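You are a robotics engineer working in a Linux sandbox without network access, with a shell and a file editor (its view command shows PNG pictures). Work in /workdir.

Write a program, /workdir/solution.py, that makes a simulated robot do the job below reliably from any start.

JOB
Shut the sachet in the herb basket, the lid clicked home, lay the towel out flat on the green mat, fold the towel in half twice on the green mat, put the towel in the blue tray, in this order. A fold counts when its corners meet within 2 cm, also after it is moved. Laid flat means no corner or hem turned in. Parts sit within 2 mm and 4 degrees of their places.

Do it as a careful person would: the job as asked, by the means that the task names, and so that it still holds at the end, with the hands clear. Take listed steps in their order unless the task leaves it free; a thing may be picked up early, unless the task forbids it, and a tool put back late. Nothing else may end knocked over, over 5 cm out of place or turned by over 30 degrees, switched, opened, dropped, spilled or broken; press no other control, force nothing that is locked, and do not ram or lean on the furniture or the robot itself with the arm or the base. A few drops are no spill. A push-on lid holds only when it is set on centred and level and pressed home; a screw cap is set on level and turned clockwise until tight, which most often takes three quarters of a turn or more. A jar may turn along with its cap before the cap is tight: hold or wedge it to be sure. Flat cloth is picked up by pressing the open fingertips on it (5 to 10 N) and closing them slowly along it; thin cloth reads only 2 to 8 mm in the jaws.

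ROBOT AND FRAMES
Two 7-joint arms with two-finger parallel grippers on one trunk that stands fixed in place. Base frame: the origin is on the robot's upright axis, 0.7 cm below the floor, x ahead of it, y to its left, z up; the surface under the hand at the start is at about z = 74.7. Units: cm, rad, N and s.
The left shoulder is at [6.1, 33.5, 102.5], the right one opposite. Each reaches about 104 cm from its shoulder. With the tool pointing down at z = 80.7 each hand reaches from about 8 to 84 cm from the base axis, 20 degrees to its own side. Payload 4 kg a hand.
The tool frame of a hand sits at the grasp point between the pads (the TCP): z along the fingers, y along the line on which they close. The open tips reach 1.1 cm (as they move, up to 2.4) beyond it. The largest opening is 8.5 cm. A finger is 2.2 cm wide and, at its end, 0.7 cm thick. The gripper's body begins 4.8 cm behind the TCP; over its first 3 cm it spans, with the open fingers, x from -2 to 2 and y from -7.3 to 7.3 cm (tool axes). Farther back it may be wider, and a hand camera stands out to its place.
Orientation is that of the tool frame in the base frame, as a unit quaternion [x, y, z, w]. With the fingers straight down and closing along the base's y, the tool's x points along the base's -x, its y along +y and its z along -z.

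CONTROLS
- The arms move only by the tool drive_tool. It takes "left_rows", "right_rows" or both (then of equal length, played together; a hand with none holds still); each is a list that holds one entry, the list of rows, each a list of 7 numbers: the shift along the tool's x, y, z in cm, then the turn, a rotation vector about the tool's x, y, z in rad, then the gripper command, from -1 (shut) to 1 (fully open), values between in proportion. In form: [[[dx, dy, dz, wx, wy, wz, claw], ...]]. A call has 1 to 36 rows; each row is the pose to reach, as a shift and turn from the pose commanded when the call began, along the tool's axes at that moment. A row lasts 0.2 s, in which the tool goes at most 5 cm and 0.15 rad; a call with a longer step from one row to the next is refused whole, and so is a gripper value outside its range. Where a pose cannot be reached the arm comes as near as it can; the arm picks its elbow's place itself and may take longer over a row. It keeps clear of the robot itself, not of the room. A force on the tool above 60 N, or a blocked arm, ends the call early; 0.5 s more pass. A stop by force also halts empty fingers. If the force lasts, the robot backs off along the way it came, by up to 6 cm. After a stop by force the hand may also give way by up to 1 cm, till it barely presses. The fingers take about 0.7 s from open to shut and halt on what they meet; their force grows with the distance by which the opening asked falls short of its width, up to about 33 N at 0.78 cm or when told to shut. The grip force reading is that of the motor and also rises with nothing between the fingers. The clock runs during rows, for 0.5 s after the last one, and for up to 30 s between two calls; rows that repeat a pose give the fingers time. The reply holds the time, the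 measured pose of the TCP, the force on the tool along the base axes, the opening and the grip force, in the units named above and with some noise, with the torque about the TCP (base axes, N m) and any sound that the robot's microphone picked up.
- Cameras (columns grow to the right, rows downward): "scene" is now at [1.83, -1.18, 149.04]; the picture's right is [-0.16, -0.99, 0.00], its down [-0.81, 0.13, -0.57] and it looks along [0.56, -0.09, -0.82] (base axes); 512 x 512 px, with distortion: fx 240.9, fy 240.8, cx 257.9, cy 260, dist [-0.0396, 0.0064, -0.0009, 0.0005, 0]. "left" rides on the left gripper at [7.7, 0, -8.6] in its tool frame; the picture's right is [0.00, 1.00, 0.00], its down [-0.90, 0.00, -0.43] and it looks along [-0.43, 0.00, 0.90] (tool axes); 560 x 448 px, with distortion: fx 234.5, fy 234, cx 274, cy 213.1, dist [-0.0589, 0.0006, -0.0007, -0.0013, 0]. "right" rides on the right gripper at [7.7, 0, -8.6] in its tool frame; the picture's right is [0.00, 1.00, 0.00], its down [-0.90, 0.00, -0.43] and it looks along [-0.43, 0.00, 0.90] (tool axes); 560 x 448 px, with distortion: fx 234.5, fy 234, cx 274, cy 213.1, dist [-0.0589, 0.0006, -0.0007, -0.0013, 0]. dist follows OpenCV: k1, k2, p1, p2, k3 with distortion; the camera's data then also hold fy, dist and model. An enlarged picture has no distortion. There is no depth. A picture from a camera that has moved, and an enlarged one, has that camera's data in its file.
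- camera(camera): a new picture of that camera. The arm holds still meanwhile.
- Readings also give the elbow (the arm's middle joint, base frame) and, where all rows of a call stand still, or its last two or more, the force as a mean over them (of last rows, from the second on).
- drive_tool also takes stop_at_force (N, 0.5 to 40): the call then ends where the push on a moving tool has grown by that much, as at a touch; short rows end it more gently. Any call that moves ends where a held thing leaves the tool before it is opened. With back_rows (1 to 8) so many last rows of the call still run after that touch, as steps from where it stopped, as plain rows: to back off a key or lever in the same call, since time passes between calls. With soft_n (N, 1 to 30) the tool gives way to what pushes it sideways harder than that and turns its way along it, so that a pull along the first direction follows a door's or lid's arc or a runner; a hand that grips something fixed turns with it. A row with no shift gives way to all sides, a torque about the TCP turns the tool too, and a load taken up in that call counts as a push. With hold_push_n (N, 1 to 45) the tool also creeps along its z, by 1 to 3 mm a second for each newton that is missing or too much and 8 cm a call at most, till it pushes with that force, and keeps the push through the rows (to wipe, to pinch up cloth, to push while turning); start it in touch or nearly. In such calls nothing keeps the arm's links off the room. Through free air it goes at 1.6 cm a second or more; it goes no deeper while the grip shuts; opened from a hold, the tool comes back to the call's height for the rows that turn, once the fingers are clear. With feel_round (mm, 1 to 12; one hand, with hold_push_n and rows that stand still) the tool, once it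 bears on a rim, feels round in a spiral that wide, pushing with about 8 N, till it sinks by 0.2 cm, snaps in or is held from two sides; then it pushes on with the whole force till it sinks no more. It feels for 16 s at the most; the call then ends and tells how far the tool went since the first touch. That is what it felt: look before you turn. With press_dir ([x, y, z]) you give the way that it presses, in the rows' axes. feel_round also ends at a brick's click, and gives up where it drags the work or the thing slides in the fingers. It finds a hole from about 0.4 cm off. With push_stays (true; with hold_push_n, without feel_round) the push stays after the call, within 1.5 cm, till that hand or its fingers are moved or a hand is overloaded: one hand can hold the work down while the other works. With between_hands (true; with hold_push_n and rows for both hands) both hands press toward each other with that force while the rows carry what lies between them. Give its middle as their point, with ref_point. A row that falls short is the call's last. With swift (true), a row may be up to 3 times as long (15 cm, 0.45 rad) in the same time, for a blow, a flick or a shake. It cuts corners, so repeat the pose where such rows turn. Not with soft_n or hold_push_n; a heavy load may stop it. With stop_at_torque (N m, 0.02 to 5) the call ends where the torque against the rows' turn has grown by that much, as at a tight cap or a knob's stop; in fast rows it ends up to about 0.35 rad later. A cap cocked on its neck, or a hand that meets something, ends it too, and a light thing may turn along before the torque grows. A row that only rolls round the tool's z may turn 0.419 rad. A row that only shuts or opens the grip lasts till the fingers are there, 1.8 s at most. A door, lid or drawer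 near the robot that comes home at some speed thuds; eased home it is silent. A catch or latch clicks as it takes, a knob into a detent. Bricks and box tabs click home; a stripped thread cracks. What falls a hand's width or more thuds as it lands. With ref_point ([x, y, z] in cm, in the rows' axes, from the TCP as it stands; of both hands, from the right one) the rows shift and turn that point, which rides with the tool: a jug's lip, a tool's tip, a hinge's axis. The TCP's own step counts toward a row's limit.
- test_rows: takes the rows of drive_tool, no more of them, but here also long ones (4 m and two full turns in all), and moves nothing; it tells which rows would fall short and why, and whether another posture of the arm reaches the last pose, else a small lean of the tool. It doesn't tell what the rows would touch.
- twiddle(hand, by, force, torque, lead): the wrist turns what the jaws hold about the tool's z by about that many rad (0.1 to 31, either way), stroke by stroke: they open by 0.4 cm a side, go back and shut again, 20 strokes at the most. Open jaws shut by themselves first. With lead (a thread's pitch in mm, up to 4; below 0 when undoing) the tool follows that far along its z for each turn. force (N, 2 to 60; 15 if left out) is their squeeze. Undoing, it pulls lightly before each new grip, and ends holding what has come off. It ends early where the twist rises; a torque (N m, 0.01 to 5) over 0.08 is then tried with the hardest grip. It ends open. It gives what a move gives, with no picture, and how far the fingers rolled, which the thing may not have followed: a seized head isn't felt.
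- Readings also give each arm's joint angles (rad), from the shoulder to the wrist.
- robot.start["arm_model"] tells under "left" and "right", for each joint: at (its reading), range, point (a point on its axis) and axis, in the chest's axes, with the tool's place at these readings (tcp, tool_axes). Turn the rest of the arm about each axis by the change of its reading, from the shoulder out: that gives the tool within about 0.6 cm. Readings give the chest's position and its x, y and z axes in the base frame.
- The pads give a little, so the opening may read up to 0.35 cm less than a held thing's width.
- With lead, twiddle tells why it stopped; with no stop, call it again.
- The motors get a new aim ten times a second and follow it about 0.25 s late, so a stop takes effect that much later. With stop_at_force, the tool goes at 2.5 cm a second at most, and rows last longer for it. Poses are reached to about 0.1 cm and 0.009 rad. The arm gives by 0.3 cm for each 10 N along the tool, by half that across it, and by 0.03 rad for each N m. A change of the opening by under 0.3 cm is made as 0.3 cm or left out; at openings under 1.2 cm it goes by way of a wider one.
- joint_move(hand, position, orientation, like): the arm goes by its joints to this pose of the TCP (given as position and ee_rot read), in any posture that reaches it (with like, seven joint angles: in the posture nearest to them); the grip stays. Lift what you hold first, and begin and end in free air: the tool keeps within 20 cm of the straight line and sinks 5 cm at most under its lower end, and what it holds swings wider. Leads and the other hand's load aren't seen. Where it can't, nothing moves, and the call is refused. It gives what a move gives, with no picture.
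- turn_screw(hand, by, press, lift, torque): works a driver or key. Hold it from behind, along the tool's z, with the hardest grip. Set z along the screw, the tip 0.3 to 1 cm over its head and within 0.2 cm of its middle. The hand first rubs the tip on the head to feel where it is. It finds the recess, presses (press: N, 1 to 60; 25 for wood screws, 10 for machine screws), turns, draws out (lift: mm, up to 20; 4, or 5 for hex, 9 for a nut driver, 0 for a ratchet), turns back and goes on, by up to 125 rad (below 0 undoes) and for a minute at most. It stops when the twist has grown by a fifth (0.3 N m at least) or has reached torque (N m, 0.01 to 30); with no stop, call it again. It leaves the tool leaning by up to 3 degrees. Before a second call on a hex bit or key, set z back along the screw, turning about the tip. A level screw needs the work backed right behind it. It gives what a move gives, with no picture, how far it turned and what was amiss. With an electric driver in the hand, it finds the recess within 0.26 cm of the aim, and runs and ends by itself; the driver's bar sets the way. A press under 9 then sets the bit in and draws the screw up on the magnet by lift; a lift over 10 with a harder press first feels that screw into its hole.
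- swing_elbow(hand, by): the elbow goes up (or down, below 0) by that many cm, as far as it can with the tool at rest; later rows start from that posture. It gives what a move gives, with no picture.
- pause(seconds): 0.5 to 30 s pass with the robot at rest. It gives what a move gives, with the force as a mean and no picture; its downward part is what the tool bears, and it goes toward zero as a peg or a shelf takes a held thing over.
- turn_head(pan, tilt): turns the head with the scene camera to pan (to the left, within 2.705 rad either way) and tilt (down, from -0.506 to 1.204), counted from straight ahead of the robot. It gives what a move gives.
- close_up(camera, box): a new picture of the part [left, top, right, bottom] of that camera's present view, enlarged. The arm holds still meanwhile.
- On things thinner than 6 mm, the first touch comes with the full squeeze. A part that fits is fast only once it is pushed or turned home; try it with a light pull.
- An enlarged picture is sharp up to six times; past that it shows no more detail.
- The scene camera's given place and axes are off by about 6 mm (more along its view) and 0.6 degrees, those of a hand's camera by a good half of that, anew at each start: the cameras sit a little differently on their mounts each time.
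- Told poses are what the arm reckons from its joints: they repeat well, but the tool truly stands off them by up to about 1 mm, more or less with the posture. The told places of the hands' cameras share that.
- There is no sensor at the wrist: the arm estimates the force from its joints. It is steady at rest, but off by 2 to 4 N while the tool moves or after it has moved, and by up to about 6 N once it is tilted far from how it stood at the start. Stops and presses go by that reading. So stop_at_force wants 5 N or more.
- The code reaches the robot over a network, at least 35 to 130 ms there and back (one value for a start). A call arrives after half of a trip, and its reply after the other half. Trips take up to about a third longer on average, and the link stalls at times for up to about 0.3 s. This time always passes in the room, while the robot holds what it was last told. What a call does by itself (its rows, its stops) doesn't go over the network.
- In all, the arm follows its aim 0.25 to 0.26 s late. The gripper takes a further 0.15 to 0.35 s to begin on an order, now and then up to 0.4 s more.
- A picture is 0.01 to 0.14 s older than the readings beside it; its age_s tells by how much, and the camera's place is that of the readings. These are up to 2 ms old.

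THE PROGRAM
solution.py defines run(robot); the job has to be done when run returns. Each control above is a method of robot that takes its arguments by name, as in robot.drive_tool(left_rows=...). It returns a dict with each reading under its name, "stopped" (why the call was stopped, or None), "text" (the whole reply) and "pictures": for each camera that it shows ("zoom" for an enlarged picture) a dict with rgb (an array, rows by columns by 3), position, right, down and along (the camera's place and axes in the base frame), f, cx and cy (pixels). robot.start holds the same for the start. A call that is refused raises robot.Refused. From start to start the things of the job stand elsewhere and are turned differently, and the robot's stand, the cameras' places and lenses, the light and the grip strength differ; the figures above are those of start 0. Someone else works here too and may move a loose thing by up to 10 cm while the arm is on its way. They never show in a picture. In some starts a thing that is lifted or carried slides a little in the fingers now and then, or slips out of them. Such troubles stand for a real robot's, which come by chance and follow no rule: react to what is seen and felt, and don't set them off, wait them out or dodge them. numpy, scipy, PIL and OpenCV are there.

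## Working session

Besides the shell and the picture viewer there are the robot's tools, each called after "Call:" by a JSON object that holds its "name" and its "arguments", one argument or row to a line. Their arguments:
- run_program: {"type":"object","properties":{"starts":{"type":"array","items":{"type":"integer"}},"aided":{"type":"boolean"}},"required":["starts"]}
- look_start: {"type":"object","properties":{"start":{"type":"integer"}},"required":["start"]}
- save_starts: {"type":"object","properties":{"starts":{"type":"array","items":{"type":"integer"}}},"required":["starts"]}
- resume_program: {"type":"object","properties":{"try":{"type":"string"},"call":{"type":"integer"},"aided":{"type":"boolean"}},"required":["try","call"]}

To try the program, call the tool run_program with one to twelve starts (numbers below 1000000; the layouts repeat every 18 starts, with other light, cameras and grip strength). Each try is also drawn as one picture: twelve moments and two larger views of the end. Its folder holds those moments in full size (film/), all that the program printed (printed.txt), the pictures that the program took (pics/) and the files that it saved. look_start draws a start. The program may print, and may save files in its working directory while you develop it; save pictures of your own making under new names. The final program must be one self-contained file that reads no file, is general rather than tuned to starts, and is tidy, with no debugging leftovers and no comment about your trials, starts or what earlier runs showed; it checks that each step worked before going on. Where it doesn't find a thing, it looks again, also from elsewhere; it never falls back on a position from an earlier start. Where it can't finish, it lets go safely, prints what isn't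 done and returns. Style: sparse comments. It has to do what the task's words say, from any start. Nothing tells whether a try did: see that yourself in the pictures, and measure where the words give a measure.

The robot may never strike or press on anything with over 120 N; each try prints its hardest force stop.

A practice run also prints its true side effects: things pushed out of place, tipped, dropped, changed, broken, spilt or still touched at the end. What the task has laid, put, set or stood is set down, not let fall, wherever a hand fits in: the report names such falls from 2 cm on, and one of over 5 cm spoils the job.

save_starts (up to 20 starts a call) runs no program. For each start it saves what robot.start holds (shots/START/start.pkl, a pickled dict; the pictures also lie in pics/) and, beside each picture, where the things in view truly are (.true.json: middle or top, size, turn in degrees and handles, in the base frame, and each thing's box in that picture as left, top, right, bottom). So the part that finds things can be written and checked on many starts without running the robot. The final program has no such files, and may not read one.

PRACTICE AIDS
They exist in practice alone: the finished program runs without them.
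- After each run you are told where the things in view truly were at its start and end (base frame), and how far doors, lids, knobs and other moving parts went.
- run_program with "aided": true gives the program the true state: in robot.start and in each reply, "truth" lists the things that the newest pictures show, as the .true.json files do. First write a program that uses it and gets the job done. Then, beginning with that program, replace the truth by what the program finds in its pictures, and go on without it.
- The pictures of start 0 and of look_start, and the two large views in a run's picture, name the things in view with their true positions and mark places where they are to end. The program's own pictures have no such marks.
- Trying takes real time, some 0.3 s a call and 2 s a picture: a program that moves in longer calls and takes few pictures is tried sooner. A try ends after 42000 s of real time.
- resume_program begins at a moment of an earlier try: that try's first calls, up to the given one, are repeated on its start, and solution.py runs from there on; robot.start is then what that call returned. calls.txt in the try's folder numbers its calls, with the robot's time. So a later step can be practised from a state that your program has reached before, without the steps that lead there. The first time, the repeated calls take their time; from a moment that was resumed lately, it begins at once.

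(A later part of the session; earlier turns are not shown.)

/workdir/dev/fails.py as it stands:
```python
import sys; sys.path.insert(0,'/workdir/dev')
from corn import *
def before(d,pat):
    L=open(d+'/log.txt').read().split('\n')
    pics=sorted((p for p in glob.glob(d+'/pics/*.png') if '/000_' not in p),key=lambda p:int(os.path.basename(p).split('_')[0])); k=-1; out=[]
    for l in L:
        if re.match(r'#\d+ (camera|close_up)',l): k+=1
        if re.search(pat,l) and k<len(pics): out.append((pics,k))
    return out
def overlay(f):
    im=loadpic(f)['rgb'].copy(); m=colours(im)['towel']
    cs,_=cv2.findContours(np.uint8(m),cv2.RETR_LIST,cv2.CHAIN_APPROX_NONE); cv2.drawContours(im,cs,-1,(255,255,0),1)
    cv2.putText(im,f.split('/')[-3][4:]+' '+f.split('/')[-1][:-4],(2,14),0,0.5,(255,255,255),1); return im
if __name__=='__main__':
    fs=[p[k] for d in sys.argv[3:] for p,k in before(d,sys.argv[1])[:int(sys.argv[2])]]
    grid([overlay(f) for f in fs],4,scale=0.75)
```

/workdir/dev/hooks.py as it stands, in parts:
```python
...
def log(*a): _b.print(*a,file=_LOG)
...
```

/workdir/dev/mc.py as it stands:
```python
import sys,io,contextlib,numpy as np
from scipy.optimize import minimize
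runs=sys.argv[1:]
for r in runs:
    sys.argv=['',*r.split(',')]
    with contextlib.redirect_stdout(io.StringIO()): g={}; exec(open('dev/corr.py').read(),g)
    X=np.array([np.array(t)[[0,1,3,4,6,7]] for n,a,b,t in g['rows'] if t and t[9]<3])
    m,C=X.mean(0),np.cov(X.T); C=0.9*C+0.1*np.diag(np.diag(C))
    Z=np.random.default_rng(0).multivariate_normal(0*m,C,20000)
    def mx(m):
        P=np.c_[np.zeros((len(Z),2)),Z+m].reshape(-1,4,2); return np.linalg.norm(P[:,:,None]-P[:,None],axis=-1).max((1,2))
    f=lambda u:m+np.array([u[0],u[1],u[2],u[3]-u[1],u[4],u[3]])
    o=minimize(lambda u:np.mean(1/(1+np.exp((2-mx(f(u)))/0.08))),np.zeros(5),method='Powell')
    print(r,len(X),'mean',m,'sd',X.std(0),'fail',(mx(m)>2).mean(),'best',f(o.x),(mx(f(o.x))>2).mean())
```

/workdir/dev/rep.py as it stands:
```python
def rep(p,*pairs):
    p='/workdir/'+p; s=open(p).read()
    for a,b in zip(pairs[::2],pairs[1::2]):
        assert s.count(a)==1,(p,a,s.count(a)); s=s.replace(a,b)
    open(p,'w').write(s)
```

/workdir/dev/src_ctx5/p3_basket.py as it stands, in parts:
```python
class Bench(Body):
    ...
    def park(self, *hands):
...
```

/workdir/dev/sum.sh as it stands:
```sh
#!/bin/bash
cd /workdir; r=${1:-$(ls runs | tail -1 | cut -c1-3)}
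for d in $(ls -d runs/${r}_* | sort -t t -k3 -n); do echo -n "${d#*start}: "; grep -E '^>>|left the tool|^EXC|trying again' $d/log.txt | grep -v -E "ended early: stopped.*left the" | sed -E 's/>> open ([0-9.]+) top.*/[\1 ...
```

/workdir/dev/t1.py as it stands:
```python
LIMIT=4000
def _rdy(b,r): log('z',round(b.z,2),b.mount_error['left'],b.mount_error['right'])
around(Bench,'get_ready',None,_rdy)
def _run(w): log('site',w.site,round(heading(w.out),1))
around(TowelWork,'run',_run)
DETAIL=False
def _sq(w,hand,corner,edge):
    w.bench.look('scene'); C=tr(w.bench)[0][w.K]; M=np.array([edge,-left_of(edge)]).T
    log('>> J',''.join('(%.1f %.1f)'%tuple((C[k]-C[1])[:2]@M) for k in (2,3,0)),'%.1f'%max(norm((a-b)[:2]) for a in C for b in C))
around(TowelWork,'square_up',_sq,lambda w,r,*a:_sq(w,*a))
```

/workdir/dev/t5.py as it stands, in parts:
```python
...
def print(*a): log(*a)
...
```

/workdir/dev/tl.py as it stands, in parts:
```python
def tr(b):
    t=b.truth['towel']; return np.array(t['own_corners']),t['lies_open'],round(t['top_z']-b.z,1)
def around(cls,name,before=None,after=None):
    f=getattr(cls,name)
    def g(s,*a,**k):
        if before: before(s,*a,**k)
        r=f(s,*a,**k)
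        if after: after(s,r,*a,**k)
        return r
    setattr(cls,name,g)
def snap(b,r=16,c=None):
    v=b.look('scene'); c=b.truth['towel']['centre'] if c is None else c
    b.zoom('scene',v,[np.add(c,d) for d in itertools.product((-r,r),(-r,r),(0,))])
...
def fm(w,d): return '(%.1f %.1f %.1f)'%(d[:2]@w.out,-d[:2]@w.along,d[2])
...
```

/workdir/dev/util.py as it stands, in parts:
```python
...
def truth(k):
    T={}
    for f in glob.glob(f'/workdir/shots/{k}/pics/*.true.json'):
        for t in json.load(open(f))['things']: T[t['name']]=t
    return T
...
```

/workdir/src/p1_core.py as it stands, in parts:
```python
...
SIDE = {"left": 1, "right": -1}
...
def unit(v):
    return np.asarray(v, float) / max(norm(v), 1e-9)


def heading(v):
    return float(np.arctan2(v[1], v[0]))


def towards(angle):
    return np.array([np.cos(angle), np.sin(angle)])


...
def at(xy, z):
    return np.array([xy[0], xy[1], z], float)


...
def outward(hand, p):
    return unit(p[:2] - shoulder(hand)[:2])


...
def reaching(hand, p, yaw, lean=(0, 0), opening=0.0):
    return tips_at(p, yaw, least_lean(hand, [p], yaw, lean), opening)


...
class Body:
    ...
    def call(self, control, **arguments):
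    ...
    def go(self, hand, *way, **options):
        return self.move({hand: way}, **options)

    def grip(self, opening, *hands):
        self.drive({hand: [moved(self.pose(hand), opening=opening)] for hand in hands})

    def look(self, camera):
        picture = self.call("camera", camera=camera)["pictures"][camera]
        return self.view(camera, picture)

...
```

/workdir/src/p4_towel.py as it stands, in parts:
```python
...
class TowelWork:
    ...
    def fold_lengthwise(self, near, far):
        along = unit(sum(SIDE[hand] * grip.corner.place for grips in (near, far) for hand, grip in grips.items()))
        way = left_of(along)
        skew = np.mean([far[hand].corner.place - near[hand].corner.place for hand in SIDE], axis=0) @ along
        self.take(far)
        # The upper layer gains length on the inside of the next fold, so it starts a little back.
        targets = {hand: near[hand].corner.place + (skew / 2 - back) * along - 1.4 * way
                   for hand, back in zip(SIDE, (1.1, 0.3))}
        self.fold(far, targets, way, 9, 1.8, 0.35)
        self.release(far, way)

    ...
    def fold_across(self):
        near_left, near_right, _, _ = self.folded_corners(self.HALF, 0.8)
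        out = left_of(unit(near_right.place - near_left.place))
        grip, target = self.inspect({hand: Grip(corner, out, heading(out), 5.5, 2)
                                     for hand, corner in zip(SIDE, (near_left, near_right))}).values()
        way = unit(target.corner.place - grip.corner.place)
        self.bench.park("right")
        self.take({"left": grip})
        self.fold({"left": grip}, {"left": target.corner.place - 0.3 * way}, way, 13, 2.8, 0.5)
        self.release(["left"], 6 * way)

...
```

```bash
cd /workdir && python3 dev/corr.py 052 && python3 dev/mc.py 052; dev/sum.sh 052 | cut -c1-900; cat dev/corr.py
```

```text
052_start0   L( 0.4  0.7) R( 1.2 -0.3) | S( 0.6 -0.4) D( 0.5  1.7) top(-0.2 -1.0) 1.7 | S( 0.9 -0.1) D( 0.9  1.9) top(-0.0 -1.0) 2.1
052_start1   L( 0.6  1.2) R( 1.2  0.4) | S( 1.0  0.4) D( 0.6  0.6) top(-0.1 -0.2) 1.3 | S( 0.9  0.9) D( 0.5  0.2) top(-0.5  0.4) 1.5
052_start10  L( 0.2  1.0) R( 1.7 -0.0) | S( 1.1 -0.1) D( 0.2  1.2) top(-0.0 -0.7) 1.3 | S( 0.9 -0.3) D( 0.4  0.9) top(-0.1 -0.0) 1.3
052_start11  L( 1.2  1.6) R( 2.5  0.1) | S( 2.6  0.2) D( 0.6  0.0) top(-0.3 -0.7) 3.0 | S( 3.1  0.5) D( 0.4 -0.2) top(-0.0  0.5) 3.1
052_start2   L( 1.4  1.4) R( 2.2  0.3) | S( 2.3  0.3) D( 0.7  0.7) top( 0.2 -0.4) 2.4 | S( 2.2  0.5) D( 1.7  0.5) top(-0.7  0.0) 3.0
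052_start3   L( 1.6  1.0) R( 0.9  0.4) | S( 0.8  0.4) D( 0.7  1.6) top(-0.0 -0.3) 1.7 | S( 0.6 -0.2) D( 0.4  1.6) top( 0.0 -0.6) 1.7
052_start4   L( 0.8  0.8) R( 0.7  0.1) | S( 0.6  0.1) D( 0.3  1.3) top( 0.0 -0.8) 1.4 | S( 0.7  0.3) D( 0.6  1.6) top(-0.3 -0.0) 1.7
052_start5   L(-0.0  0.8) R( 1.0  0.4) | S( 0.7  0.4) D( 0.0  1.0) top(-0.0 -0.4) 1.1 | S( 0.8  0.9) D( 0.2  1.6) top(-0.2 -0.6) 1.8
052_start6   L( 1.0  1.5) R( 0.6  0.4) | S( 0.4  0.5) D( 0.4  1.2) top(-0.3  0.1) 1.3 | S( 0.3  0.2) D( 0.8  1.7) top(-0.7 -0.1) 1.8
052_start7   L( 0.6  1.0) R( 1.5  0.3) | S( 1.5  0.3) D( 0.8  1.1) top(-0.1 -0.6) 1.9 | S( 1.8  0.8) D( 1.1  0.8) top(-0.4 -0.1) 2.3
052_start8   L( 1.0  1.0) R( 1.2 -0.4) | S( 1.3 -0.3) D( 0.5  0.9) top( 0.3 -0.6) 1.3 | S( 1.6  0.3) D( 0.6  0.4) top( 0.3 -0.0) 1.6
052_start9   L( 0.5  1.3) R( 1.6  0.1) | S( 0.9  0.2) D( 0.9  1.1) top(-0.3 -0.5) 1.4 | S( 1.1  0.4) D( 1.3  1.9) top(-0.5 -0.5) 2.2
052 10 mean [ 0.96  0.32  0.44  1.01 -0.24 -0.25] sd [0.42 0.42 0.34 0.39 0.28 0.39] fail 0.29205 best [-0.14  0.93  0.01  0.89  0.09  0.25] 0.0398
0: [0.26] l3 [0.46] l3 r1 [0.67] l2 r1 [0.99] o 0.46 0.49 F1 (0.4 0.7 1.1)(1.2 -0.3 1.8) top 2.2 [40.4 15.8] o 0.68 F2 (0.6 -0.4 0.6)(0.3 0.7 0.9)(-0.2 -1.0 1.9) max 1.7 top 4.5 [20.5 16.3] J (0.6 -0.4)(0.3 0.7)(-0.2 -1.0) 1.7 J (0.7 -0.4)(0.3 0.6)(-0.2 -0.9) 1.5 o 1.37 T (0.9 -0.1 0.6)(0.9 0.9 0.8)(-0.0 -1.0 2.0) max 2.1 top 4.6 [21.5 15.9] 
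1: [0.27] l2+9.9 [0.41] l0 [0.42] l0 r2 [0.76] l0 r3 [1.0] o 0.36 0.61 F1 (0.6 1.2 1.0)(1.2 0.4 1.6) top 2.0 [39.3 15.1] o 0.63 F2 (1.0 0.4 0.7)(0.5 0.4 1.3)(-0.1 -0.2 2.2) max 1.3 top 3.9 [19.5 15.6] J (1.0 0.4)(0.5 0.4)(-0.1 -0.2) 1.3 J (1.1 -0.0)(0.5 0.1)(-0.1 -0.1) 1.2 o 1.32 T (0.9 0.9 0.6)(-0.0 0.6 1.1)(-0.5 0.4 2.2) max 1.5 top 4.1 [19.8 15.9] 
2: [0.27] l2+10.0 [0.35] l0 [0.47] l0 r2 [0.63] l0 r3 [1.0] o 0.44 0.6 F1 (1.4 1.4 2.2)(2.2 0.3 0.6) top 2.6 [40. 16.4] o 0.84 F2 (2.3 0.3 0.7)(0.9 0.3 0.9)(0.2 -0.4 2.2) max 2.4 top 4.5 [20. 16.7] J (2.3 0.3)(0.9 0.3)(0.2 -0.4) 2.4 J (2.3 0.3)(1.0 0.0)(0.1 -0.3) 2.4 o 1.52 T (2.2 0.5 0.5)(1.0 0.5 0.5)(-0.7 0.0 1.5) max 3.0 top 4.0 [21.3 16.6] 
3: [0.27] l2+10.1 [0.41] l0+2.4 [0.36] l2+6.8 [0.39] l0+2.8 [0.49] l0 r2+3.6 [0.65] l0 r3 [1.0] l0 r3 [1.0] o 0.52 0.55 F1 (1.6 1.0 2.4)(0.9 0.4 0.9) top 2.8 [40.2 15.4] o 0.67 F2 (0.8 0.4 0.5)(0.7 1.3 1.0)(-0.0 -0.3 2.4) max 1.7 top 3.9 [20.7 16.5] J (0.8 0.4)(0.7 1.3)(0.0 -0.3) 1.7 J (0.7 0.3)(0.7 0.9)(-0.1 -0.3) 1.4 o 1.28 T (0.6 -0.2 0.6)(0.4 1.0 0.9)(0.0 -0.6 2.3) max 1.7 top 4.0 [20.2 16.1] 
4: [0.25] l3 [0.43] l1+3.5 [0.37] l3 [0.39] l1+2.0 [0.45] l1 r3 [0.58] l0 r3 [1.0] o 0.43 0.6 F1 (0.8 0.8 2.3)(0.7 0.1 1.3) top 2.7 [40.4 15.3] o 0.77 F2 (0.6 0.1 0.6)(0.3 0.5 1.1)(0.0 -0.8 2.5) max 1.4 top 3.9 [20.4 15.6] J (0.6 0.1)(0.3 0.5)(0.0 -0.8) 1.4 J (0.6 -0.0)(0.1 0.4)(-0.3 -0.7) 1.1 o 1.51 T (0.7 0.3 0.5)(0.3 1.6 0.6)(-0.3 -0.0 2.2) max 1.7 top 4.0 [21.2 15.6] 
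5: [0.24] l0 [0.44] l2 [0.46] l2 r0 [0.74] l2 r1 [1.0] l3 r0 [1.0] o 0.43 0.43 F1 (-0.0 0.8 1.3)(1.0 0.4 1.8) top 2.2 [40.6 15.5] o 0.72 F2 (0.7 0.4 0.6)(-0.0 0.6 1.1)(-0.0 -0.4 2.2) max 1.1 top 4.2 [20.6 15.8] J (0.7 0.4)(-0.0 0.6)(-0.0 -0.4) 1.1 J (0.7 0.3)(-0.0 0.7)(-0.0 -0.4) 1.1 o 1.51 T (0.8 0.9 0.2)(0.0 1.0 0.8)(-0.2 -0.6 2.0) max 1.8 top 4.5 [21.1 15.6] 
6: the lid isn't in the fingers; trying again [0.27] l0+4.7 [0.35] l2+2.1 [0.39] l0 [0.45] l0 r2 [0.65] l0 r3 [1.0] o 0.45 0.45 F1 (1.0 1.5 2.0)(0.6 0.4 1.2) top 2.6 [40.2 15.4] o 0.67 F2 (0.4 0.5 0.6)(0.1 1.3 1.2)(-0.3 0.1 2.6) max 1.3 top 3.7 [20.9 16.1] J (0.4 0.5)(0.1 1.3)(-0.3 0.1) 1.3 J (0.4 0.5)(0.2 0.9)(-0.3 0.2) 0.9 o 1.34 T (0.3 0.2 0.6)(0.1 1.6 1.0)(-0.7 -0.1 2.2) max 1.8 top 3.6 [20.8 16.7] 
7: [0.26] l1+10.0 [0.37] l1+9.2 [0.53] l1+8.9 r3 [0.54] l0 r3 [1.0] o 0.59 0.32 F1 (0.6 1.0 1.4)(1.5 0.3 0.1) top 2.4 [41.2 16.4] o 0.68 F2 (1.5 0.3 0.2)(0.7 0.5 0.7)(-0.1 -0.6 1.3) max 1.9 top 4.3 [20.6 17. ] J (1.6 0.3)(0.7 0.5)(-0.1 -0.6) 1.9 J (1.6 0.1)(0.6 0.3)(-0.2 -0.4) 1.8 o 1.4 T (1.8 0.8 0.5)(0.7 0.7 0.9)(-0.4 -0.1 1.9) max 2.3 top 4.0 [22.1 16.2] 
8: [0.27] l2+9.5 [0.38] l0 [0.43] l2 [0.5] l2 r0 [0.6] l3 r0 [0.99] o 0.48 0.43 F1 (1.0 1.0 2.2)(1.2 -0.4 0.2) top 2.6 [40. 16.] o 0.72 F2 (1.3 -0.3 0.4)(0.8 0.3 0.9)(0.3 -0.6 1.9) max 1.3 top 4.0 [20.1 16.8] J (1.3 -0.3)(0.8 0.3)(0.3 -0.6) 1.3 J (1.2 -0.1)(0.7 0.2)(0.1 -0.5) 1.2 o 1.49 T (1.6 0.3 0.5)(0.9 0.4 0.9)(0.3 -0.0 1.7) max 1.6 top 4.3 [20. 17.1] 
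9: [0.26] l2+9.5 [0.38] l2+9.5 r0 EMPTY [0.43] l2 r0 [0.59] l2 r1 [0.99] o 0.45 0.45 F1 (0.5 1.3 1.2)(1.6 0.1 2.2) top 2.5 [39.8 15.5] o 0.67 F2 (0.9 0.2 1.0)(0.6 0.6 1.9)(-0.3 -0.5 2.4) max 1.4 top 4.0 [20.3 15.9] J (0.9 0.2)(0.6 0.6)(-0.3 -0.5) 1.4 J (0.9 0.3)(0.6 0.7)(-0.4 -0.3) 1.5 o 1.4 T (1.1 0.4 0.6)(0.8 1.4 1.1)(-0.5 -0.5 1.9) max 2.2 top 4.3 [21. 15.7] 
10: [0.26] l3 [0.46] l1 [0.5] l3 [0.53] l3 r1 [0.64] l2 r1 [1.0] o 0.53 0.46 F1 (0.2 1.0 0.5)(1.7 -0.0 2.1) top 2.4 [39.8 15.6] o 0.72 F2 (1.1 -0.1 0.9)(0.2 0.5 1.6)(-0.0 -0.7 2.4) max 1.3 top 4.3 [19.8 15.8] J (1.1 -0.2)(0.2 0.5)(-0.0 -0.7) 1.3 J (1.0 -0.0)(0.3 0.5)(-0.1 -0.6) 1.3 o 1.44 T (0.9 -0.3 0.6)(0.3 0.9 0.7)(-0.1 -0.0 2.1) max 1.3 top 4.4 [20.5 15.1] 
11: [0.24] l3 [0.39] l1 [0.44] l3 [0.39] l3 r1+5.8 [0.53] l3 r0 [1.0] o 0.43 0.43 F1 (1.2 1.6 2.1)(2.5 0.1 0.1) top 2.6 [39.9 16.6] o 0.84 F2 (2.6 0.2 0.4)(0.3 -0.7 0.5)(-0.3 -0.7 1.2) max 3.0 top 3.7 [19.8 16.5] J (2.6 0.2)(0.3 -0.7)(-0.3 -0.7) 3.0 J (2.7 0.7)(0.3 -0.2)(-0.2 -0.3) 3.1 o 1.57 T (3.1 0.5 0.2)(0.4 0.3 0.4)(-0.0 0.5 0.9) max 3.1 top 3.6 [20.7 16.3] 
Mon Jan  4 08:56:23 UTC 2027
import re,glob,sys,numpy as np
np.set_printoptions(precision=2,suppress=True,linewidth=200)
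rows=[]
for f in sorted(sum((glob.glob(f'runs/{r}_*/log.txt') for r in sys.argv[1:]),[])):
    F1=F2=None
    for l in open(f):
        v=[float(x) for x in re.findall(r'-?\d+\.\d*',l)]
        if l.startswith('>> F1') : F1=v[:6]; F2=None
        if l.startswith('>> F2') and F1 and F2 is None: F2=v[:10]; rows.append([f.split('/')[1],F1,F2,None])
        if l.startswith('>> T') and F2 and rows[-1][3] is None: rows[-1][3]=v[:10]
for n,a,b,t in rows:
    print(f'{n:12} L({a[0]:4} {a[1]:4}) R({a[3]:4} {a[4]:4}) | S({b[0]:4} {b[1]:4}) D({b[3]-b[6]:4.1f} {b[4]-b[7]:4.1f}) top({b[6]:4} {b[7]:4}) {b[9]}', '' if t is None else f'| S({t[0]:4} {t[1]:4}) D({t[3]-t[6]:4.1f} {t[4]-t[7]:4.1f}) top({t[6]:4} {t[7]:4}) {t[9]}')
import os
if os.environ.get('REG'):
    R=[r for r in rows if r[2][9]<2.2]
    A=np.array([[1,a[0],a[1],a[3],a[4]] for n,a,b,t in R])
    for name,y in dict(Dout=[b[3]-b[6] for n,a,b,t in R],Dal=[b[4]-b[7] for n,a,b,t in R],Sout=[b[0] for n,a,b,t in R],Sal=[b[1] for n,a,b,t in R],topo=[b[6] for n,a,b,t in R],topa=[b[7] for n,a,b,t in R]).items():
        x=np.linalg.lstsq(A,y,rcond=None)[0]; print(name,x,'sd',np.std(y).round(2),np.std(A@x-y).round(2),len(y))
    print(A.mean(0),A.std(0))
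```

```bash
cd /workdir && ls runs | cut -c1-3 | uniq | tr '\n' ' '; for r in 040 041 042 043 044 045 046 047 048 049 050 051; do python3 dev/corr.py $r; done; grep -n "skew / 2" dev/src_ctx*/p4_towel.py; ls runs/052_start0
```

```text
002 003 004 005 006 007 008 009 010 011 012 013 014 015 016 017 018 019 020 021 022 023 024 025 026 027 028 029 030 031 032 033 034 035 036 037 038 039 040 041 042 043 044 045 046 047 048 049 050 051 052 041_start10  L( 0.3  0.8) R( 0.8  0.5) | S( 0.7  0.4) D( 0.1  1.1) top( 0.4 -0.3) 1.1 | S( 0.4 -0.3) D( 0.0  0.6) top( 0.0 -0.6) 0.6
041_start13  L( 0.1  1.1) R( 0.4  0.5) | S( 0.6  0.5) D( 0.3  0.4) top( 0.3  0.7) 1.3 | S(-3.4  2.4) D( 2.0  1.6) top( 8.0 -5.2) 14.7
041_start15  L( 1.1  0.2) R( 0.7 -0.1) | S( 0.7  0.1) D( 1.3  1.7) top(-0.2 -0.9) 2.1 
041_start16  L( 1.4  0.2) R( 1.0  0.3) | S( 1.0  0.3) D( 1.3  1.6) top(-0.0 -0.4) 2.1 | S( 1.6  1.2) D( 1.3  0.7) top( 1.0  2.9) 4.3
041_start3   L(-0.4  1.4) R( 1.2  0.9) | S( 0.9  0.9) D(-0.6  0.2) top( 0.2  0.2) 1.3 | S( 1.4  0.8) D(-1.1  0.1) top( 1.0  0.3) 1.6
041_start5   L( 0.1  0.5) R( 0.5  0.3) | S( 0.5  0.3) D( 0.5  1.2) top( 0.2  1.0) 2.3 
043_start0   L( 0.1  0.7) R( 0.5  0.2) | S( 0.4  0.3) D( 0.2  1.3) top( 0.1 -0.5) 1.3 | S( 0.8  0.8) D( 0.3  1.1) top(-0.4 -0.9) 2.1
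043_start1   L( 0.0  0.7) R( 0.0  0.2) | S(-0.2  0.2) D( 0.1  1.2) top( 0.2 -0.0) 1.2 | S(-0.1  0.1) D( 1.0  1.6) top(-0.4 -0.2) 1.8
043_start13  L( 0.3  0.7) R( 0.4  0.4) | S( 0.3  0.4) D( 0.0  0.9) top( 0.5 -0.1) 0.9 | S( 0.4 -0.2) D( 0.4  1.3) top(-0.2 -0.2) 1.3
043_start15  L( 0.8  0.7) R( 0.8  0.6) | S( 0.7  0.5) D( 0.3  1.7) top( 0.0 -0.7) 1.7 | S( 1.2  1.0) D( 0.2  1.3) top( 0.7  1.2) 2.6
043_start16  L( 0.5  0.9) R( 0.3  0.2) | S( 0.2  0.2) D(-0.1  1.2) top(-0.4 -0.4) 1.2 | S( 0.4  0.2) D( 0.0  1.5) top(-0.3 -0.1) 1.5
043_start2   L( 0.5  0.7) R( 0.5  0.8) | S( 0.5  0.6) D(-0.1  1.3) top(-0.2 -0.2) 1.3 | S( 0.4  0.2) D( 0.5  1.6) top(-0.6 -0.3) 1.7
043_start4   L(-0.9  0.6) R( 0.2  0.1) | S( 0.3  0.3) D(-0.2  1.4) top( 0.5 -0.4) 1.4 | S( 0.8 -4.1) D(-0.9  0.2) top( 1.9 -6.7) 7.0
043_start5   L( 0.2  0.7) R( 1.3  0.7) | S( 0.8  0.7) D( 0.2  1.6) top(-0.1 -1.0) 1.9 | S( 1.0  1.3) D( 0.7  2.1) top(-0.3 -1.3) 2.9
043_start7   L( 0.4  0.9) R( 0.4  0.2) | S( 0.4  0.2) D( 0.0  1.3) top(-0.3 -0.8) 1.3 | S( 0.5 -0.3) D( 0.5  1.7) top(-0.8 -1.3) 1.8
043_start8   L( 1.2  0.7) R( 0.2  0.7) | S( 0.2  0.7) D( 0.7  1.5) top(-0.1  0.4) 1.9 | S(-0.4 -5.8) D( 0.2  0.1) top(-0.2 -8.7) 8.7
043_start8   L( 0.8  0.6) R( 0.7 -0.3) | S( 0.6 -0.3) D( 0.8  1.1) top(-0.2 -0.5) 1.4 
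043_start9   L( 0.4  0.2) R(-0.1  0.3) | S(-0.1  0.4) D( 0.5  1.8) top(-0.2 -0.6) 1.8 | S(-0.3 -1.1) D( 0.7  1.7) top(-0.7 -1.4) 1.9
045_start11  L( 0.6  0.9) R( 0.8  0.5) | S( 0.8  0.4) D( 0.4  0.9) top( 0.0  0.1) 1.0 | S( 0.9  1.0) D( 0.5  0.8) top(-0.3  0.1) 1.5
045_start14  L(-0.8  1.1) R( 1.0  0.5) | S( 0.4  0.6) D(-0.5  0.7) top(-0.4  1.0) 1.9 | S( 0.4  2.1) D(-0.7  1.0) top(-0.4  1.9) 3.1
045_start15  L(-0.6  0.9) R( 0.8  0.4) | S( 0.2  0.5) D(-1.0  1.1) top( 1.0 -0.2) 1.5 
045_start17  L(-1.3  0.9) R( 0.6  0.6) | S( 0.4  0.7) D(-0.4  2.3) top( 0.8 -1.0) 2.3 | S(-0.1  1.0) D( 0.2  2.1) top(-0.2 -0.9) 2.1
045_start3   L(-0.2  0.9) R( 1.7  0.5) | S( 1.8  0.6) D( 0.0  1.4) top( 0.6 -0.3) 1.9 | S( 1.8  0.6) D( 0.2  1.6) top( 0.6  0.1) 1.9
045_start4   L(-0.5  0.8) R( 0.5  0.4) | S( 0.5  0.4) D( 0.0  1.0) top( 0.4  0.0) 1.1 | S( 0.6  2.1) D( 0.5  1.4) top( 0.1  1.8) 3.2
045_start8   L( 0.7  0.9) R(-0.0  0.8) | S(-0.1  0.8) D( 0.2  1.1) top( 0.3  0.6) 1.7 | S( 0.1  0.6) D( 0.6  1.5) top(-0.3 -0.2) 1.5
048_start12  L( 0.1  0.5) R( 0.8  0.4) | S( 0.1  0.5) D( 0.0  1.2) top( 0.1 -0.2) 1.2 | S( 0.3  0.7) D(-0.4  1.1) top( 0.2 -0.0) 1.2
048_start14  L(-0.2  0.9) R( 0.1 -0.0) | S( 0.2  0.2) D(-0.5  1.1) top(-0.0 -0.4) 1.2 | S( 0.5  0.9) D(-0.6  0.8) top( 0.1  0.2) 1.1
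048_start17  L( 1.0  0.7) R( 0.4  0.7) | S( 0.3  0.7) D( 0.3  1.7) top(-0.1 -0.4) 1.7 | S( 0.8  1.0) D( 0.9  1.8) top(-0.5 -0.1) 2.0
048_start18  L( 0.3  0.6) R( 1.0 -0.1) | S( 0.3 -0.1) D( 0.4  1.5) top(-0.2 -0.9) 1.5 | S( 0.6 -0.2) D( 0.9  1.5) top(-0.3 -0.9) 1.7
048_start19  L( 0.4  0.9) R( 0.1  0.6) | S(-0.3  0.6) D( 0.6  1.6) top(-0.1 -0.1) 1.7 | S(-0.2  0.4) D( 0.8  1.7) top(-0.5 -0.6) 1.9
048_start20  L( 1.0  0.4) R( 0.9 -0.4) | S( 0.9 -0.4) D( 0.5  1.5) top( 0.2 -0.1) 1.8 | S( 1.1 -0.1) D( 0.8  1.4) top(-0.0 -0.2) 1.6
048_start21  L( 0.0  1.0) R( 0.5  0.3) | S(-0.2  0.4) D(-0.1  1.0) top(-0.3 -0.4) 1.0 | S(-0.0  1.0) D( 0.3  0.8) top(-1.0  0.3) 1.3
048_start23  L( 1.0  0.6) R( 0.1  0.3) | S(-0.1  0.4) D( 0.1  1.6) top( 0.1 -0.5) 1.6 | S( 0.2  0.1) D( 0.5  1.7) top(-0.3 -0.7) 1.7
048_start24  L(-0.3  0.7) R(-0.0  0.5) | S(-0.0  0.5) D(-0.6  1.2) top( 0.5 -0.1) 1.4 | S(-0.0  0.8) D(-0.3  1.3) top( 0.1  0.1) 1.4
048_start4   L( 0.7  0.4) R( 0.9  0.2) | S( 0.2  0.2) D( 0.7  1.6) top(-0.0 -0.7) 1.7 | S( 0.6  0.7) D( 1.0  1.9) top(-0.1 -0.4) 2.1
048_start7   L( 0.1  0.4) R( 0.4 -0.2) | S(-0.4 -0.3) D( 0.1  1.4) top( 0.1 -0.5) 1.4 | S(-0.1  0.1) D( 0.5  1.6) top( 0.0 -0.5) 1.7
048_start9   L( 1.3  0.6) R(-0.4  0.3) | S(-0.5  0.3) D( 0.7  1.4) top(-0.6  0.1) 1.6 | S(-0.5 -0.1) D( 1.0  1.4) top(-0.9 -0.3) 1.7
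050_start0   L(-0.3  1.0) R( 0.3  0.5) | S( 0.5  0.4) D(-0.5  1.0) top( 0.2 -0.1) 1.2 | S( 0.5  1.0) D( 0.2  1.9) top(-0.7 -0.3) 1.9
050_start1   L(-0.7  1.3) R( 0.6  0.4) | S( 0.0  0.5) D(-0.7  0.4) top( 0.2  0.5) 1.1 
050_start10  L( 0.4  1.6) R( 1.9 -0.2) | S( 1.9 -0.1) D( 0.4  0.0) top(-0.0 -0.2) 1.9 | S( 2.1  0.6) D( 0.3 -0.2) top( 0.4  0.9) 2.2
050_start11  L( 0.3  0.5) R( 0.7 -0.5) | S( 0.4 -0.4) D(-0.1  1.1) top(-0.2 -0.8) 1.1 | S( 0.8  0.5) D( 0.3  1.4) top(-0.2 -0.1) 1.3
050_start13  L(-0.4  1.1) R( 1.2  0.1) | S( 0.4  0.2) D(-0.6  0.6) top( 0.7 -0.0) 0.8 | S( 0.5  1.0) D( 0.0  0.8) top( 0.2  0.1) 1.1
050_start15  L( 0.8  1.2) R( 1.0 -0.1) | S( 1.1 -0.0) D( 0.7  1.0) top(-0.4 -0.8) 1.7 | S( 0.9  0.8) D( 0.7  0.8) top(-0.9 -0.3) 2.1
050_start16  L( 0.2  0.6) R( 1.2 -0.2) | S( 0.3 -0.2) D( 0.1  1.4) top(-0.4 -0.4) 1.4 | S( 0.5  0.0) D( 0.3  1.8) top(-0.4 -0.8) 1.8
050_start3   L( 1.1  1.2) R( 1.2 -0.3) | S( 1.3 -0.2) D( 0.5  0.6) top(-0.1 -0.4) 1.4 | S( 0.8  0.5) D( 0.2  0.1) top(-0.5  0.2) 1.3
050_start6   L( 0.7  1.0) R( 1.1 -0.3) | S( 0.8 -0.1) D( 0.3  0.9) top(-0.6 -0.7) 1.5 | S( 0.7  0.6) D( 0.1  0.2) top(-0.6  0.5) 1.3
050_start8   L( 1.2  1.0) R( 0.8 -0.4) | S( 0.5 -0.4) D( 0.4  1.3) top(-0.1 -0.9) 1.3 | S( 0.5 -0.2) D( 0.3  1.1) top(-0.1 -0.4) 1.2
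dev/src_ctx5/p4_towel.py:268:        aim = (skew / 2 - 0.4) * along - 0.7 * way
calls.txt
film
film.png
log.txt
pics
printed.txt
solution.pyTraceback (most recent call last):
  File "/workdir/dev/corr.py", line 12, in <module>
    print(f'{n:12} L({a[0]:4} {a[1]:4}) R({a[3]:4} {a[4]:4}) | S({b[0]:4} {b[1]:4}) D({b[3]-b[6]:4.1f} {b[4]-b[7]:4.1f}) top({b[6]:4} {b[7]:4}) {b[9]}', '' if t is None else f'| S({t[0]:4} {t[1]:4}) D({t[3]-t[6]:4.1f} {t[4]-t[7]:4.1f}) top({t[6]:4} {t[7]:4}) {t[9]}')
                                                                                                                                                                                                               ~^^^
IndexError: list index out of range
```

```bash
cd /workdir && cat dev/det.py dev/mc.py; ls runs/052_start11/pics | tail -30; grep -n -E '>>|corner' runs/052_start11/log.txt | tail -32
```

```text
import sys; sys.path.insert(0,'/workdir/dev')
from fails import *
def lab(f,crop=None):
    im=loadpic(f)['rgb'].copy()
    cv2.putText(im,f.split('/')[-3][4:]+' '+f.split('/')[-1][:-4],(2,18),0,0.7,(255,255,255),1); return im
if __name__=='__main__':
    fs=[]
    for d in sys.argv[4:]:
        fs+=[p[k] for p,k in before(d,sys.argv[1])]
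    grid([lab(f) for f in fs],int(sys.argv[2]),scale=float(sys.argv[3]))
import sys,io,contextlib,numpy as np
from scipy.optimize import minimize
runs=sys.argv[1:]
for r in runs:
    sys.argv=['',*r.split(',')]
    with contextlib.redirect_stdout(io.StringIO()): g={}; exec(open('dev/corr.py').read(),g)
    X=np.array([np.array(t)[[0,1,3,4,6,7]] for n,a,b,t in g['rows'] if t and t[9]<3])
    m,C=X.mean(0),np.cov(X.T); C=0.9*C+0.1*np.diag(np.diag(C))
    Z=np.random.default_rng(0).multivariate_normal(0*m,C,20000)
    def mx(m):
        P=np.c_[np.zeros((len(Z),2)),Z+m].reshape(-1,4,2); return np.linalg.norm(P[:,:,None]-P[:,None],axis=-1).max((1,2))
    f=lambda u:m+np.array([u[0],u[1],u[2],u[3]-u[1],u[4],u[3]])
    o=minimize(lambda u:np.mean(1/(1+np.exp((2-mx(f(u)))/0.08))),np.zeros(5),method='Powell')
    print(r,len(X),'mean',m,'sd',X.std(0),'fail',(mx(m)>2).mean(),'best',f(o.x),(mx(f(o.x))>2).mean())
164_right.json
164_right.png
176_scene.json
176_scene.png
177_zoom.json
177_zoom.png
179_left.json
179_left.png
180_right.json
180_right.png
191_scene.json
191_scene.png
192_zoom.json
192_zoom.png
193_scene.json
193_scene.png
195_right.json
195_right.png
196_scene.json
196_scene.png
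198_right.json
198_right.png
204_scene.json
204_scene.png
206_right.json
206_right.png
217_scene.json
217_scene.png
218_zoom.json
218_zoom.png
68:>> take l:c3+0.3
81:>> open 0.39 top 6.0 area 0.37 true [36.6   8.94 16.16 23.57]
84:corner left 1 err [ 0.2  -0.05] prior [-0.77  1.  ] h 0.3 flaw 0.4
85:>> take l:c1+0.2
98:>> open 0.44 top 4.0 area 0.45 true [ 8.99 22.75  3.67 25.05]
101:corner left 3 err [ 0.17 -0.05] prior [-0.48  0.99] h 0.3 flaw 0.3
102:>> take l:c3+0.2
115:>> open 0.39 top 4.9 area 0.38 true [20.15 16.81 22.74 14.22]
118:corner left 3 err [-0.04  0.07] prior [-0.01  1.41] h 0.3 flaw 0.5
120:corner right 1 err [-0.07 -5.75] prior [ 0.66 -4.43] h 0.3 flaw 0.6
121:>> take l:c3+0.1 r:c1+5.8
134:>> open 0.53 top 3.7 area 0.54 true [36.1  18.53 19.69 23.92]
137:corner left 3 err [-0.15  0.31] prior [-0.27  1.37] h 0.3 flaw 0.5
139:corner right 0 err [-0.05 -0.09] prior [-0.61  0.97] h 0.6 flaw 0.5
140:>> take l:c3+0.3 r:c0+0.1
153:>> open 1.0 top 0.9 area 0.99 true [39.   29.54 39.79 29.47]
156:corner left 3 err [-0.1  0.1] prior [-0.11  1.56] h 0.5 flaw 0.5
158:corner right 0 err [-0.1  -0.35] prior [-0.34  0.9 ] h 0.9 flaw 0.7
161:corner left 2 err [-0.08  0.03] prior [-0.42  1.11] h 0.3 flaw 0.2
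163:corner right 1 err [ 0.04 -0.14] prior [-0.66  1.13] h 0.3 flaw 0.3
170:>> o 0.43 0.43
177:>> F1 (1.2 1.6 2.1)(2.5 0.1 0.1) top 2.6 [39.9 16.6]
180:corner left 3 err [-0.06  0.26] prior [-0.39  1.29] h 0.5 flaw 0.4
182:corner right 0 err [-0.01 -0.16] prior [-0.5   0.97] h 0.9 flaw 0.4
188:>> o 0.84
195:>> F2 (2.6 0.2 0.4)(0.3 -0.7 0.5)(-0.3 -0.7 1.2) max 3.0 top 3.7 [19.8 16.5]
201:>> J (2.6 0.2)(0.3 -0.7)(-0.3 -0.7) 3.0
204:corner right 0 err [-0.17 -0.18] prior [-1.03  0.92] h 0.5 flaw 0.6
211:>> J (2.7 0.7)(0.3 -0.2)(-0.2 -0.3) 3.1
214:corner right 3 err [-0.13 -0.18] prior [ 0.13 -1.18] h 1.6 flaw 0.7
219:>> o 1.57
227:>> T (3.1 0.5 0.2)(0.4 0.3 0.4)(-0.0 0.5 0.9) max 3.1 top 3.6 [20.7 16.3]
```

```bash
cd /workdir && cat dev/fails.py | head -50; python3 - <<'E'
import sys; sys.path.insert(0,'dev')
from fails import *
import re,glob
ims=[]
for s in (11,2,4,6):
    L=open(f'runs/052_start{s}/log.txt').read().splitlines()
    i=[k for k,l in enumerate(L) if l.startswith('>> F1')][0]
    n=sum(1 for l in L[:i] if re.match(r'#\d+ (camera|close_up)',l))
    fs=sorted(glob.glob(f'runs/052_start{s}/pics/*.png'))
    fs=[f for f in fs if not f.split('/')[-1].startswith('000')]
    print(fs[n-1:n+2])
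    for f in fs[n-1:n+2]:
        ims.append(cv2.resize(cv2.imread(f),(560,448)))
cv2.imwrite('pics/m.png',np.vstack([np.hstack(ims[i:i+3]) for i in range(0,12,3)]))
E
```

```text
import sys; sys.path.insert(0,'/workdir/dev')
from corn import *
def before(d,pat):
    L=open(d+'/log.txt').read().split('\n')
    pics=sorted((p for p in glob.glob(d+'/pics/*.png') if '/000_' not in p),key=lambda p:int(os.path.basename(p).split('_')[0])); k=-1; out=[]
    for l in L:
        if re.match(r'#\d+ (camera|close_up)',l): k+=1
        if re.search(pat,l) and k<len(pics): out.append((pics,k))
    return out
def overlay(f):
    im=loadpic(f)['rgb'].copy(); m=colours(im)['towel']
    cs,_=cv2.findContours(np.uint8(m),cv2.RETR_LIST,cv2.CHAIN_APPROX_NONE); cv2.drawContours(im,cs,-1,(255,255,0),1)
    cv2.putText(im,f.split('/')[-3][4:]+' '+f.split('/')[-1][:-4],(2,14),0,0.5,(255,255,255),1); return im
if __name__=='__main__':
    fs=[p[k] for d in sys.argv[3:] for p,k in before(d,sys.argv[1])[:int(sys.argv[2])]]
    grid([overlay(f) for f in fs],4,scale=0.75)
['runs/052_start11/pics/177_zoom.png', 'runs/052_start11/pics/179_left.png', 'runs/052_start11/pics/180_right.png']
['runs/052_start2/pics/157_zoom.png', 'runs/052_start2/pics/159_left.png', 'runs/052_start2/pics/160_right.png']
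['runs/052_start4/pics/190_zoom.png', 'runs/052_start4/pics/192_left.png', 'runs/052_start4/pics/193_right.png']
['runs/052_start6/pics/180_zoom.png', 'runs/052_start6/pics/182_left.png', 'runs/052_start6/pics/183_right.png']
```

View /workdir/pics/m.png

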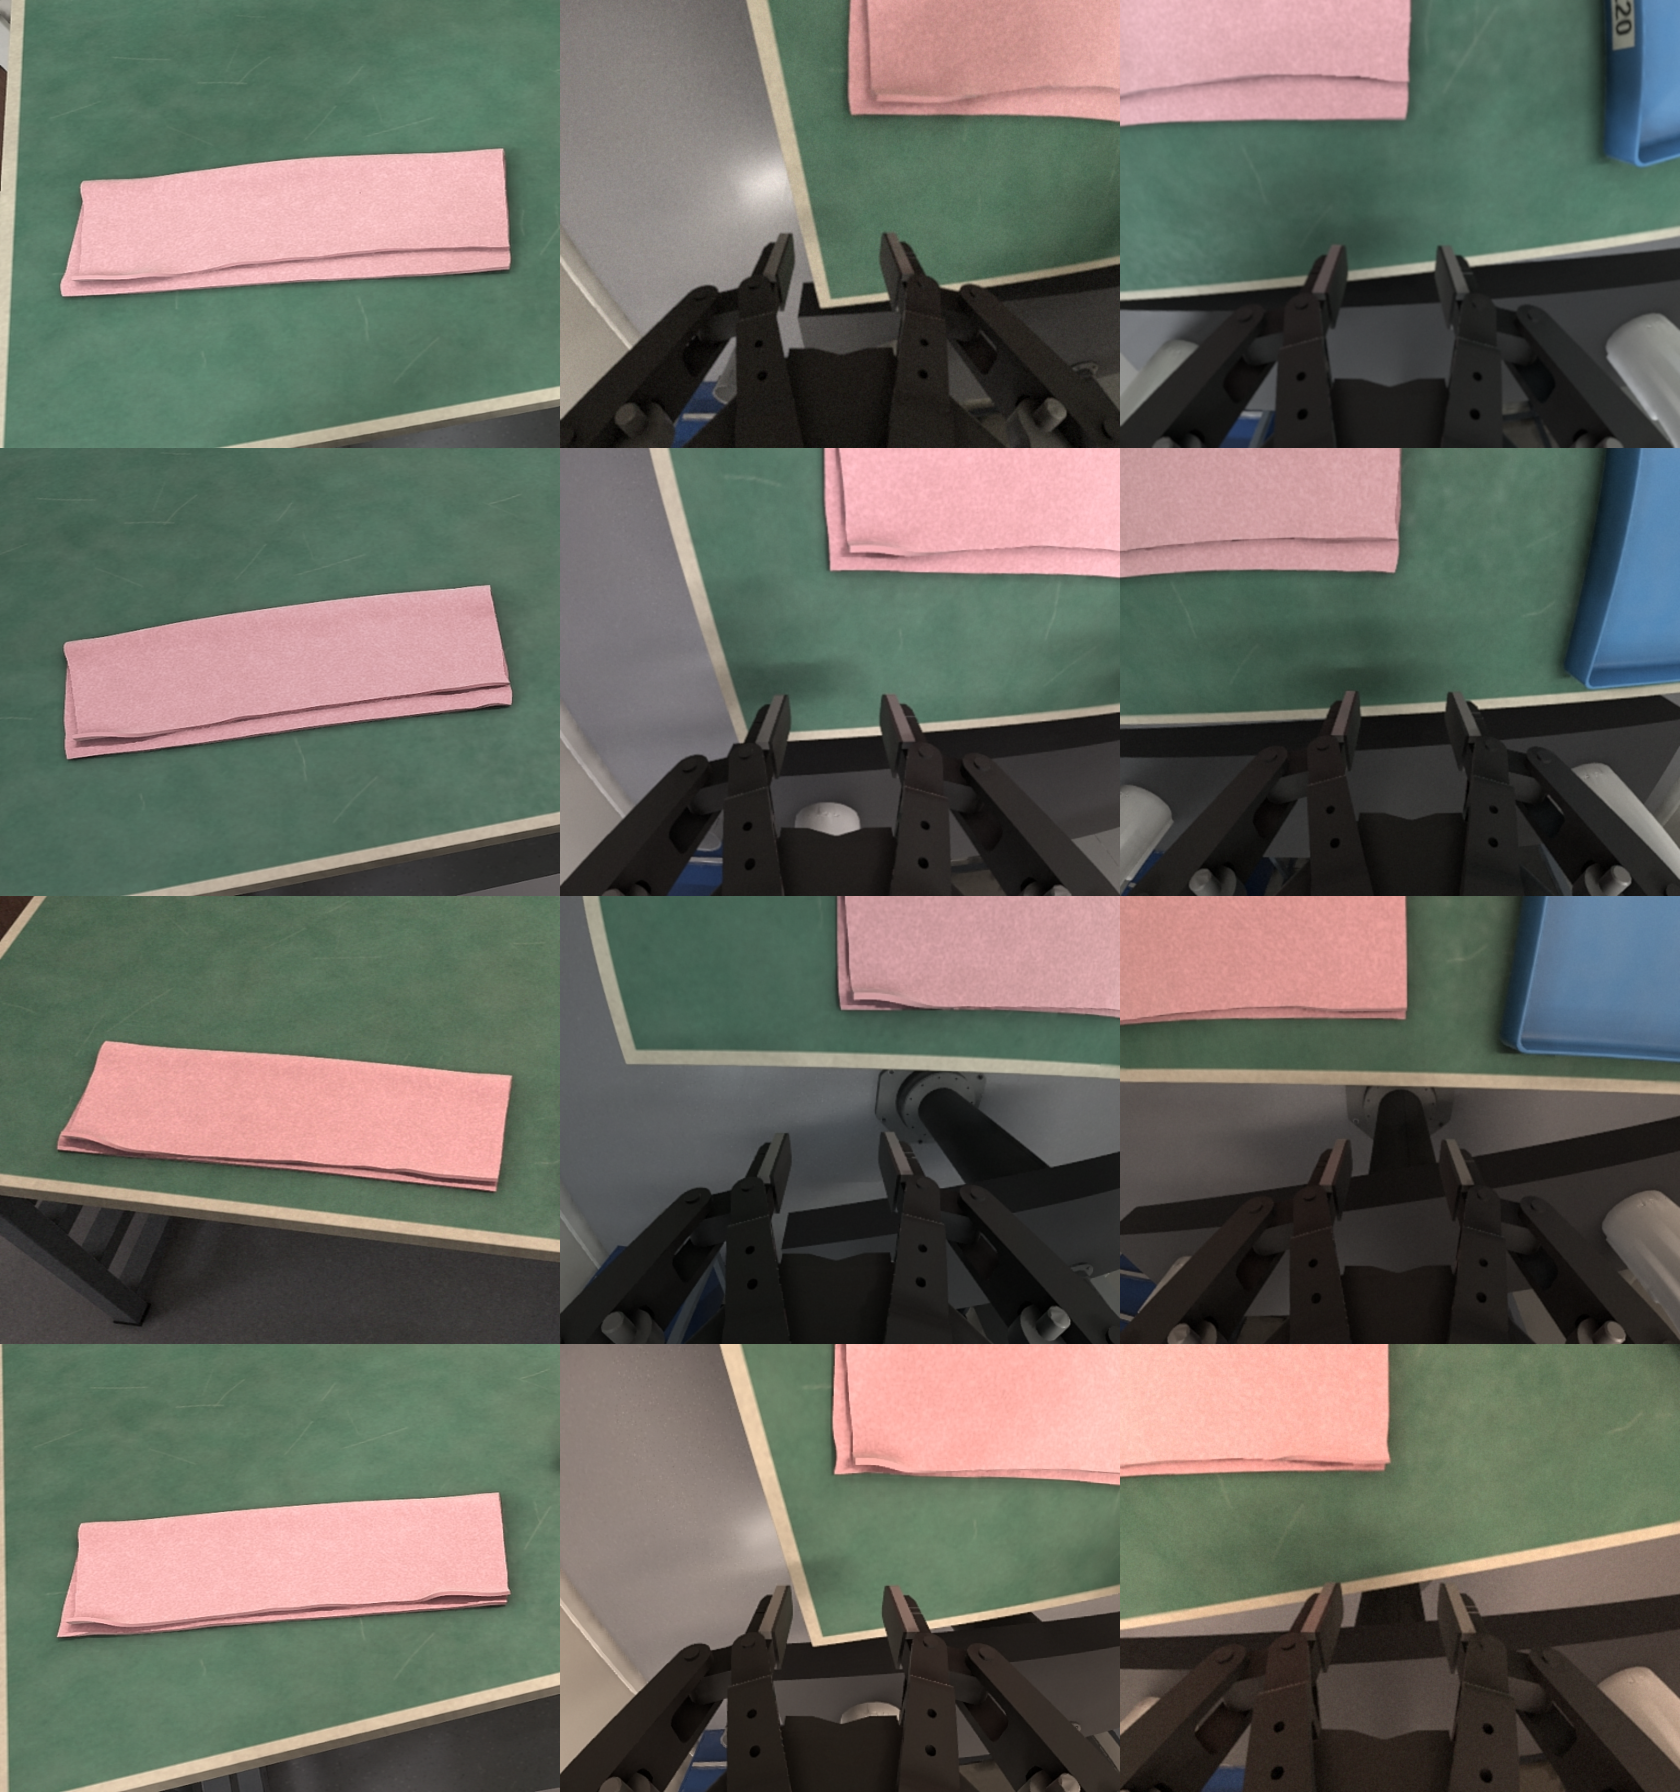

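```bash
cd /workdir && cp -r src dev/src_ctx6 && PYTHONPATH=dev python3 - <<'E'
from rep import rep
rep('src/p4_towel.py','''        targets = {hand: near[hand].corner.place + (skew / 2 - back) * along - 1.4 * way
                   for hand, back in zip(SIDE, (1.1, 0.3))}''','''        targets = {hand: near[hand].corner.place + (skew / 2 - back) * along - 0.4 * way
                   for hand, back in zip(SIDE, (1.05, 0.5))}''')
rep('src/p4_towel.py','target.corner.place - 0.3 * way}','target.corner.place + 0.2 * out}')
E
cat > dev/t6.py <<'E'
def _press(w,r):
    b=w.bench; hand='right'
    def show(tag):
        b.look('scene'); C=tr(b)[0][w.K]@Rotation.from_rotvec([0,0,w.turn]).as_matrix()
        log('>> P',tag,''.join(fm(w,C[k]-C[1]) for k in (2,3,0)))
    b.call('pause',seconds=15); show('wait')
    C=tr(b)[0][w.K]; mid=np.array(b.truth['towel']['centre'][:2])
    p=C[0,:2]+1.8*unit(mid-C[0,:2]); yaw=heading(outward(hand,p))
    b.grip(0,hand)
    q=reaching(hand,at(p-7*towards(yaw),b.z+10),yaw); b.go(hand,q); b.look(hand)
    b.go(hand,*[reaching(hand,at(p,b.z+h),yaw) for h in (10,4.5)])
    b.go(hand,reaching(hand,at(p,b.z+0.5),yaw),step=0.4,stop_at_force=12)
    b.call('pause',seconds=2)
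    b.go(hand,reaching(hand,at(p,b.z+10),yaw),step=1); show('press')
    b.go(hand,q); b.look(hand)
    b.park(); snap(b,12)
around(TowelWork,'check_tray',None,_press)
E
dev/mk.sh dev/tl.py dev/t1.py dev/t6.py
```

```text
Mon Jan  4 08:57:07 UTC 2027
```

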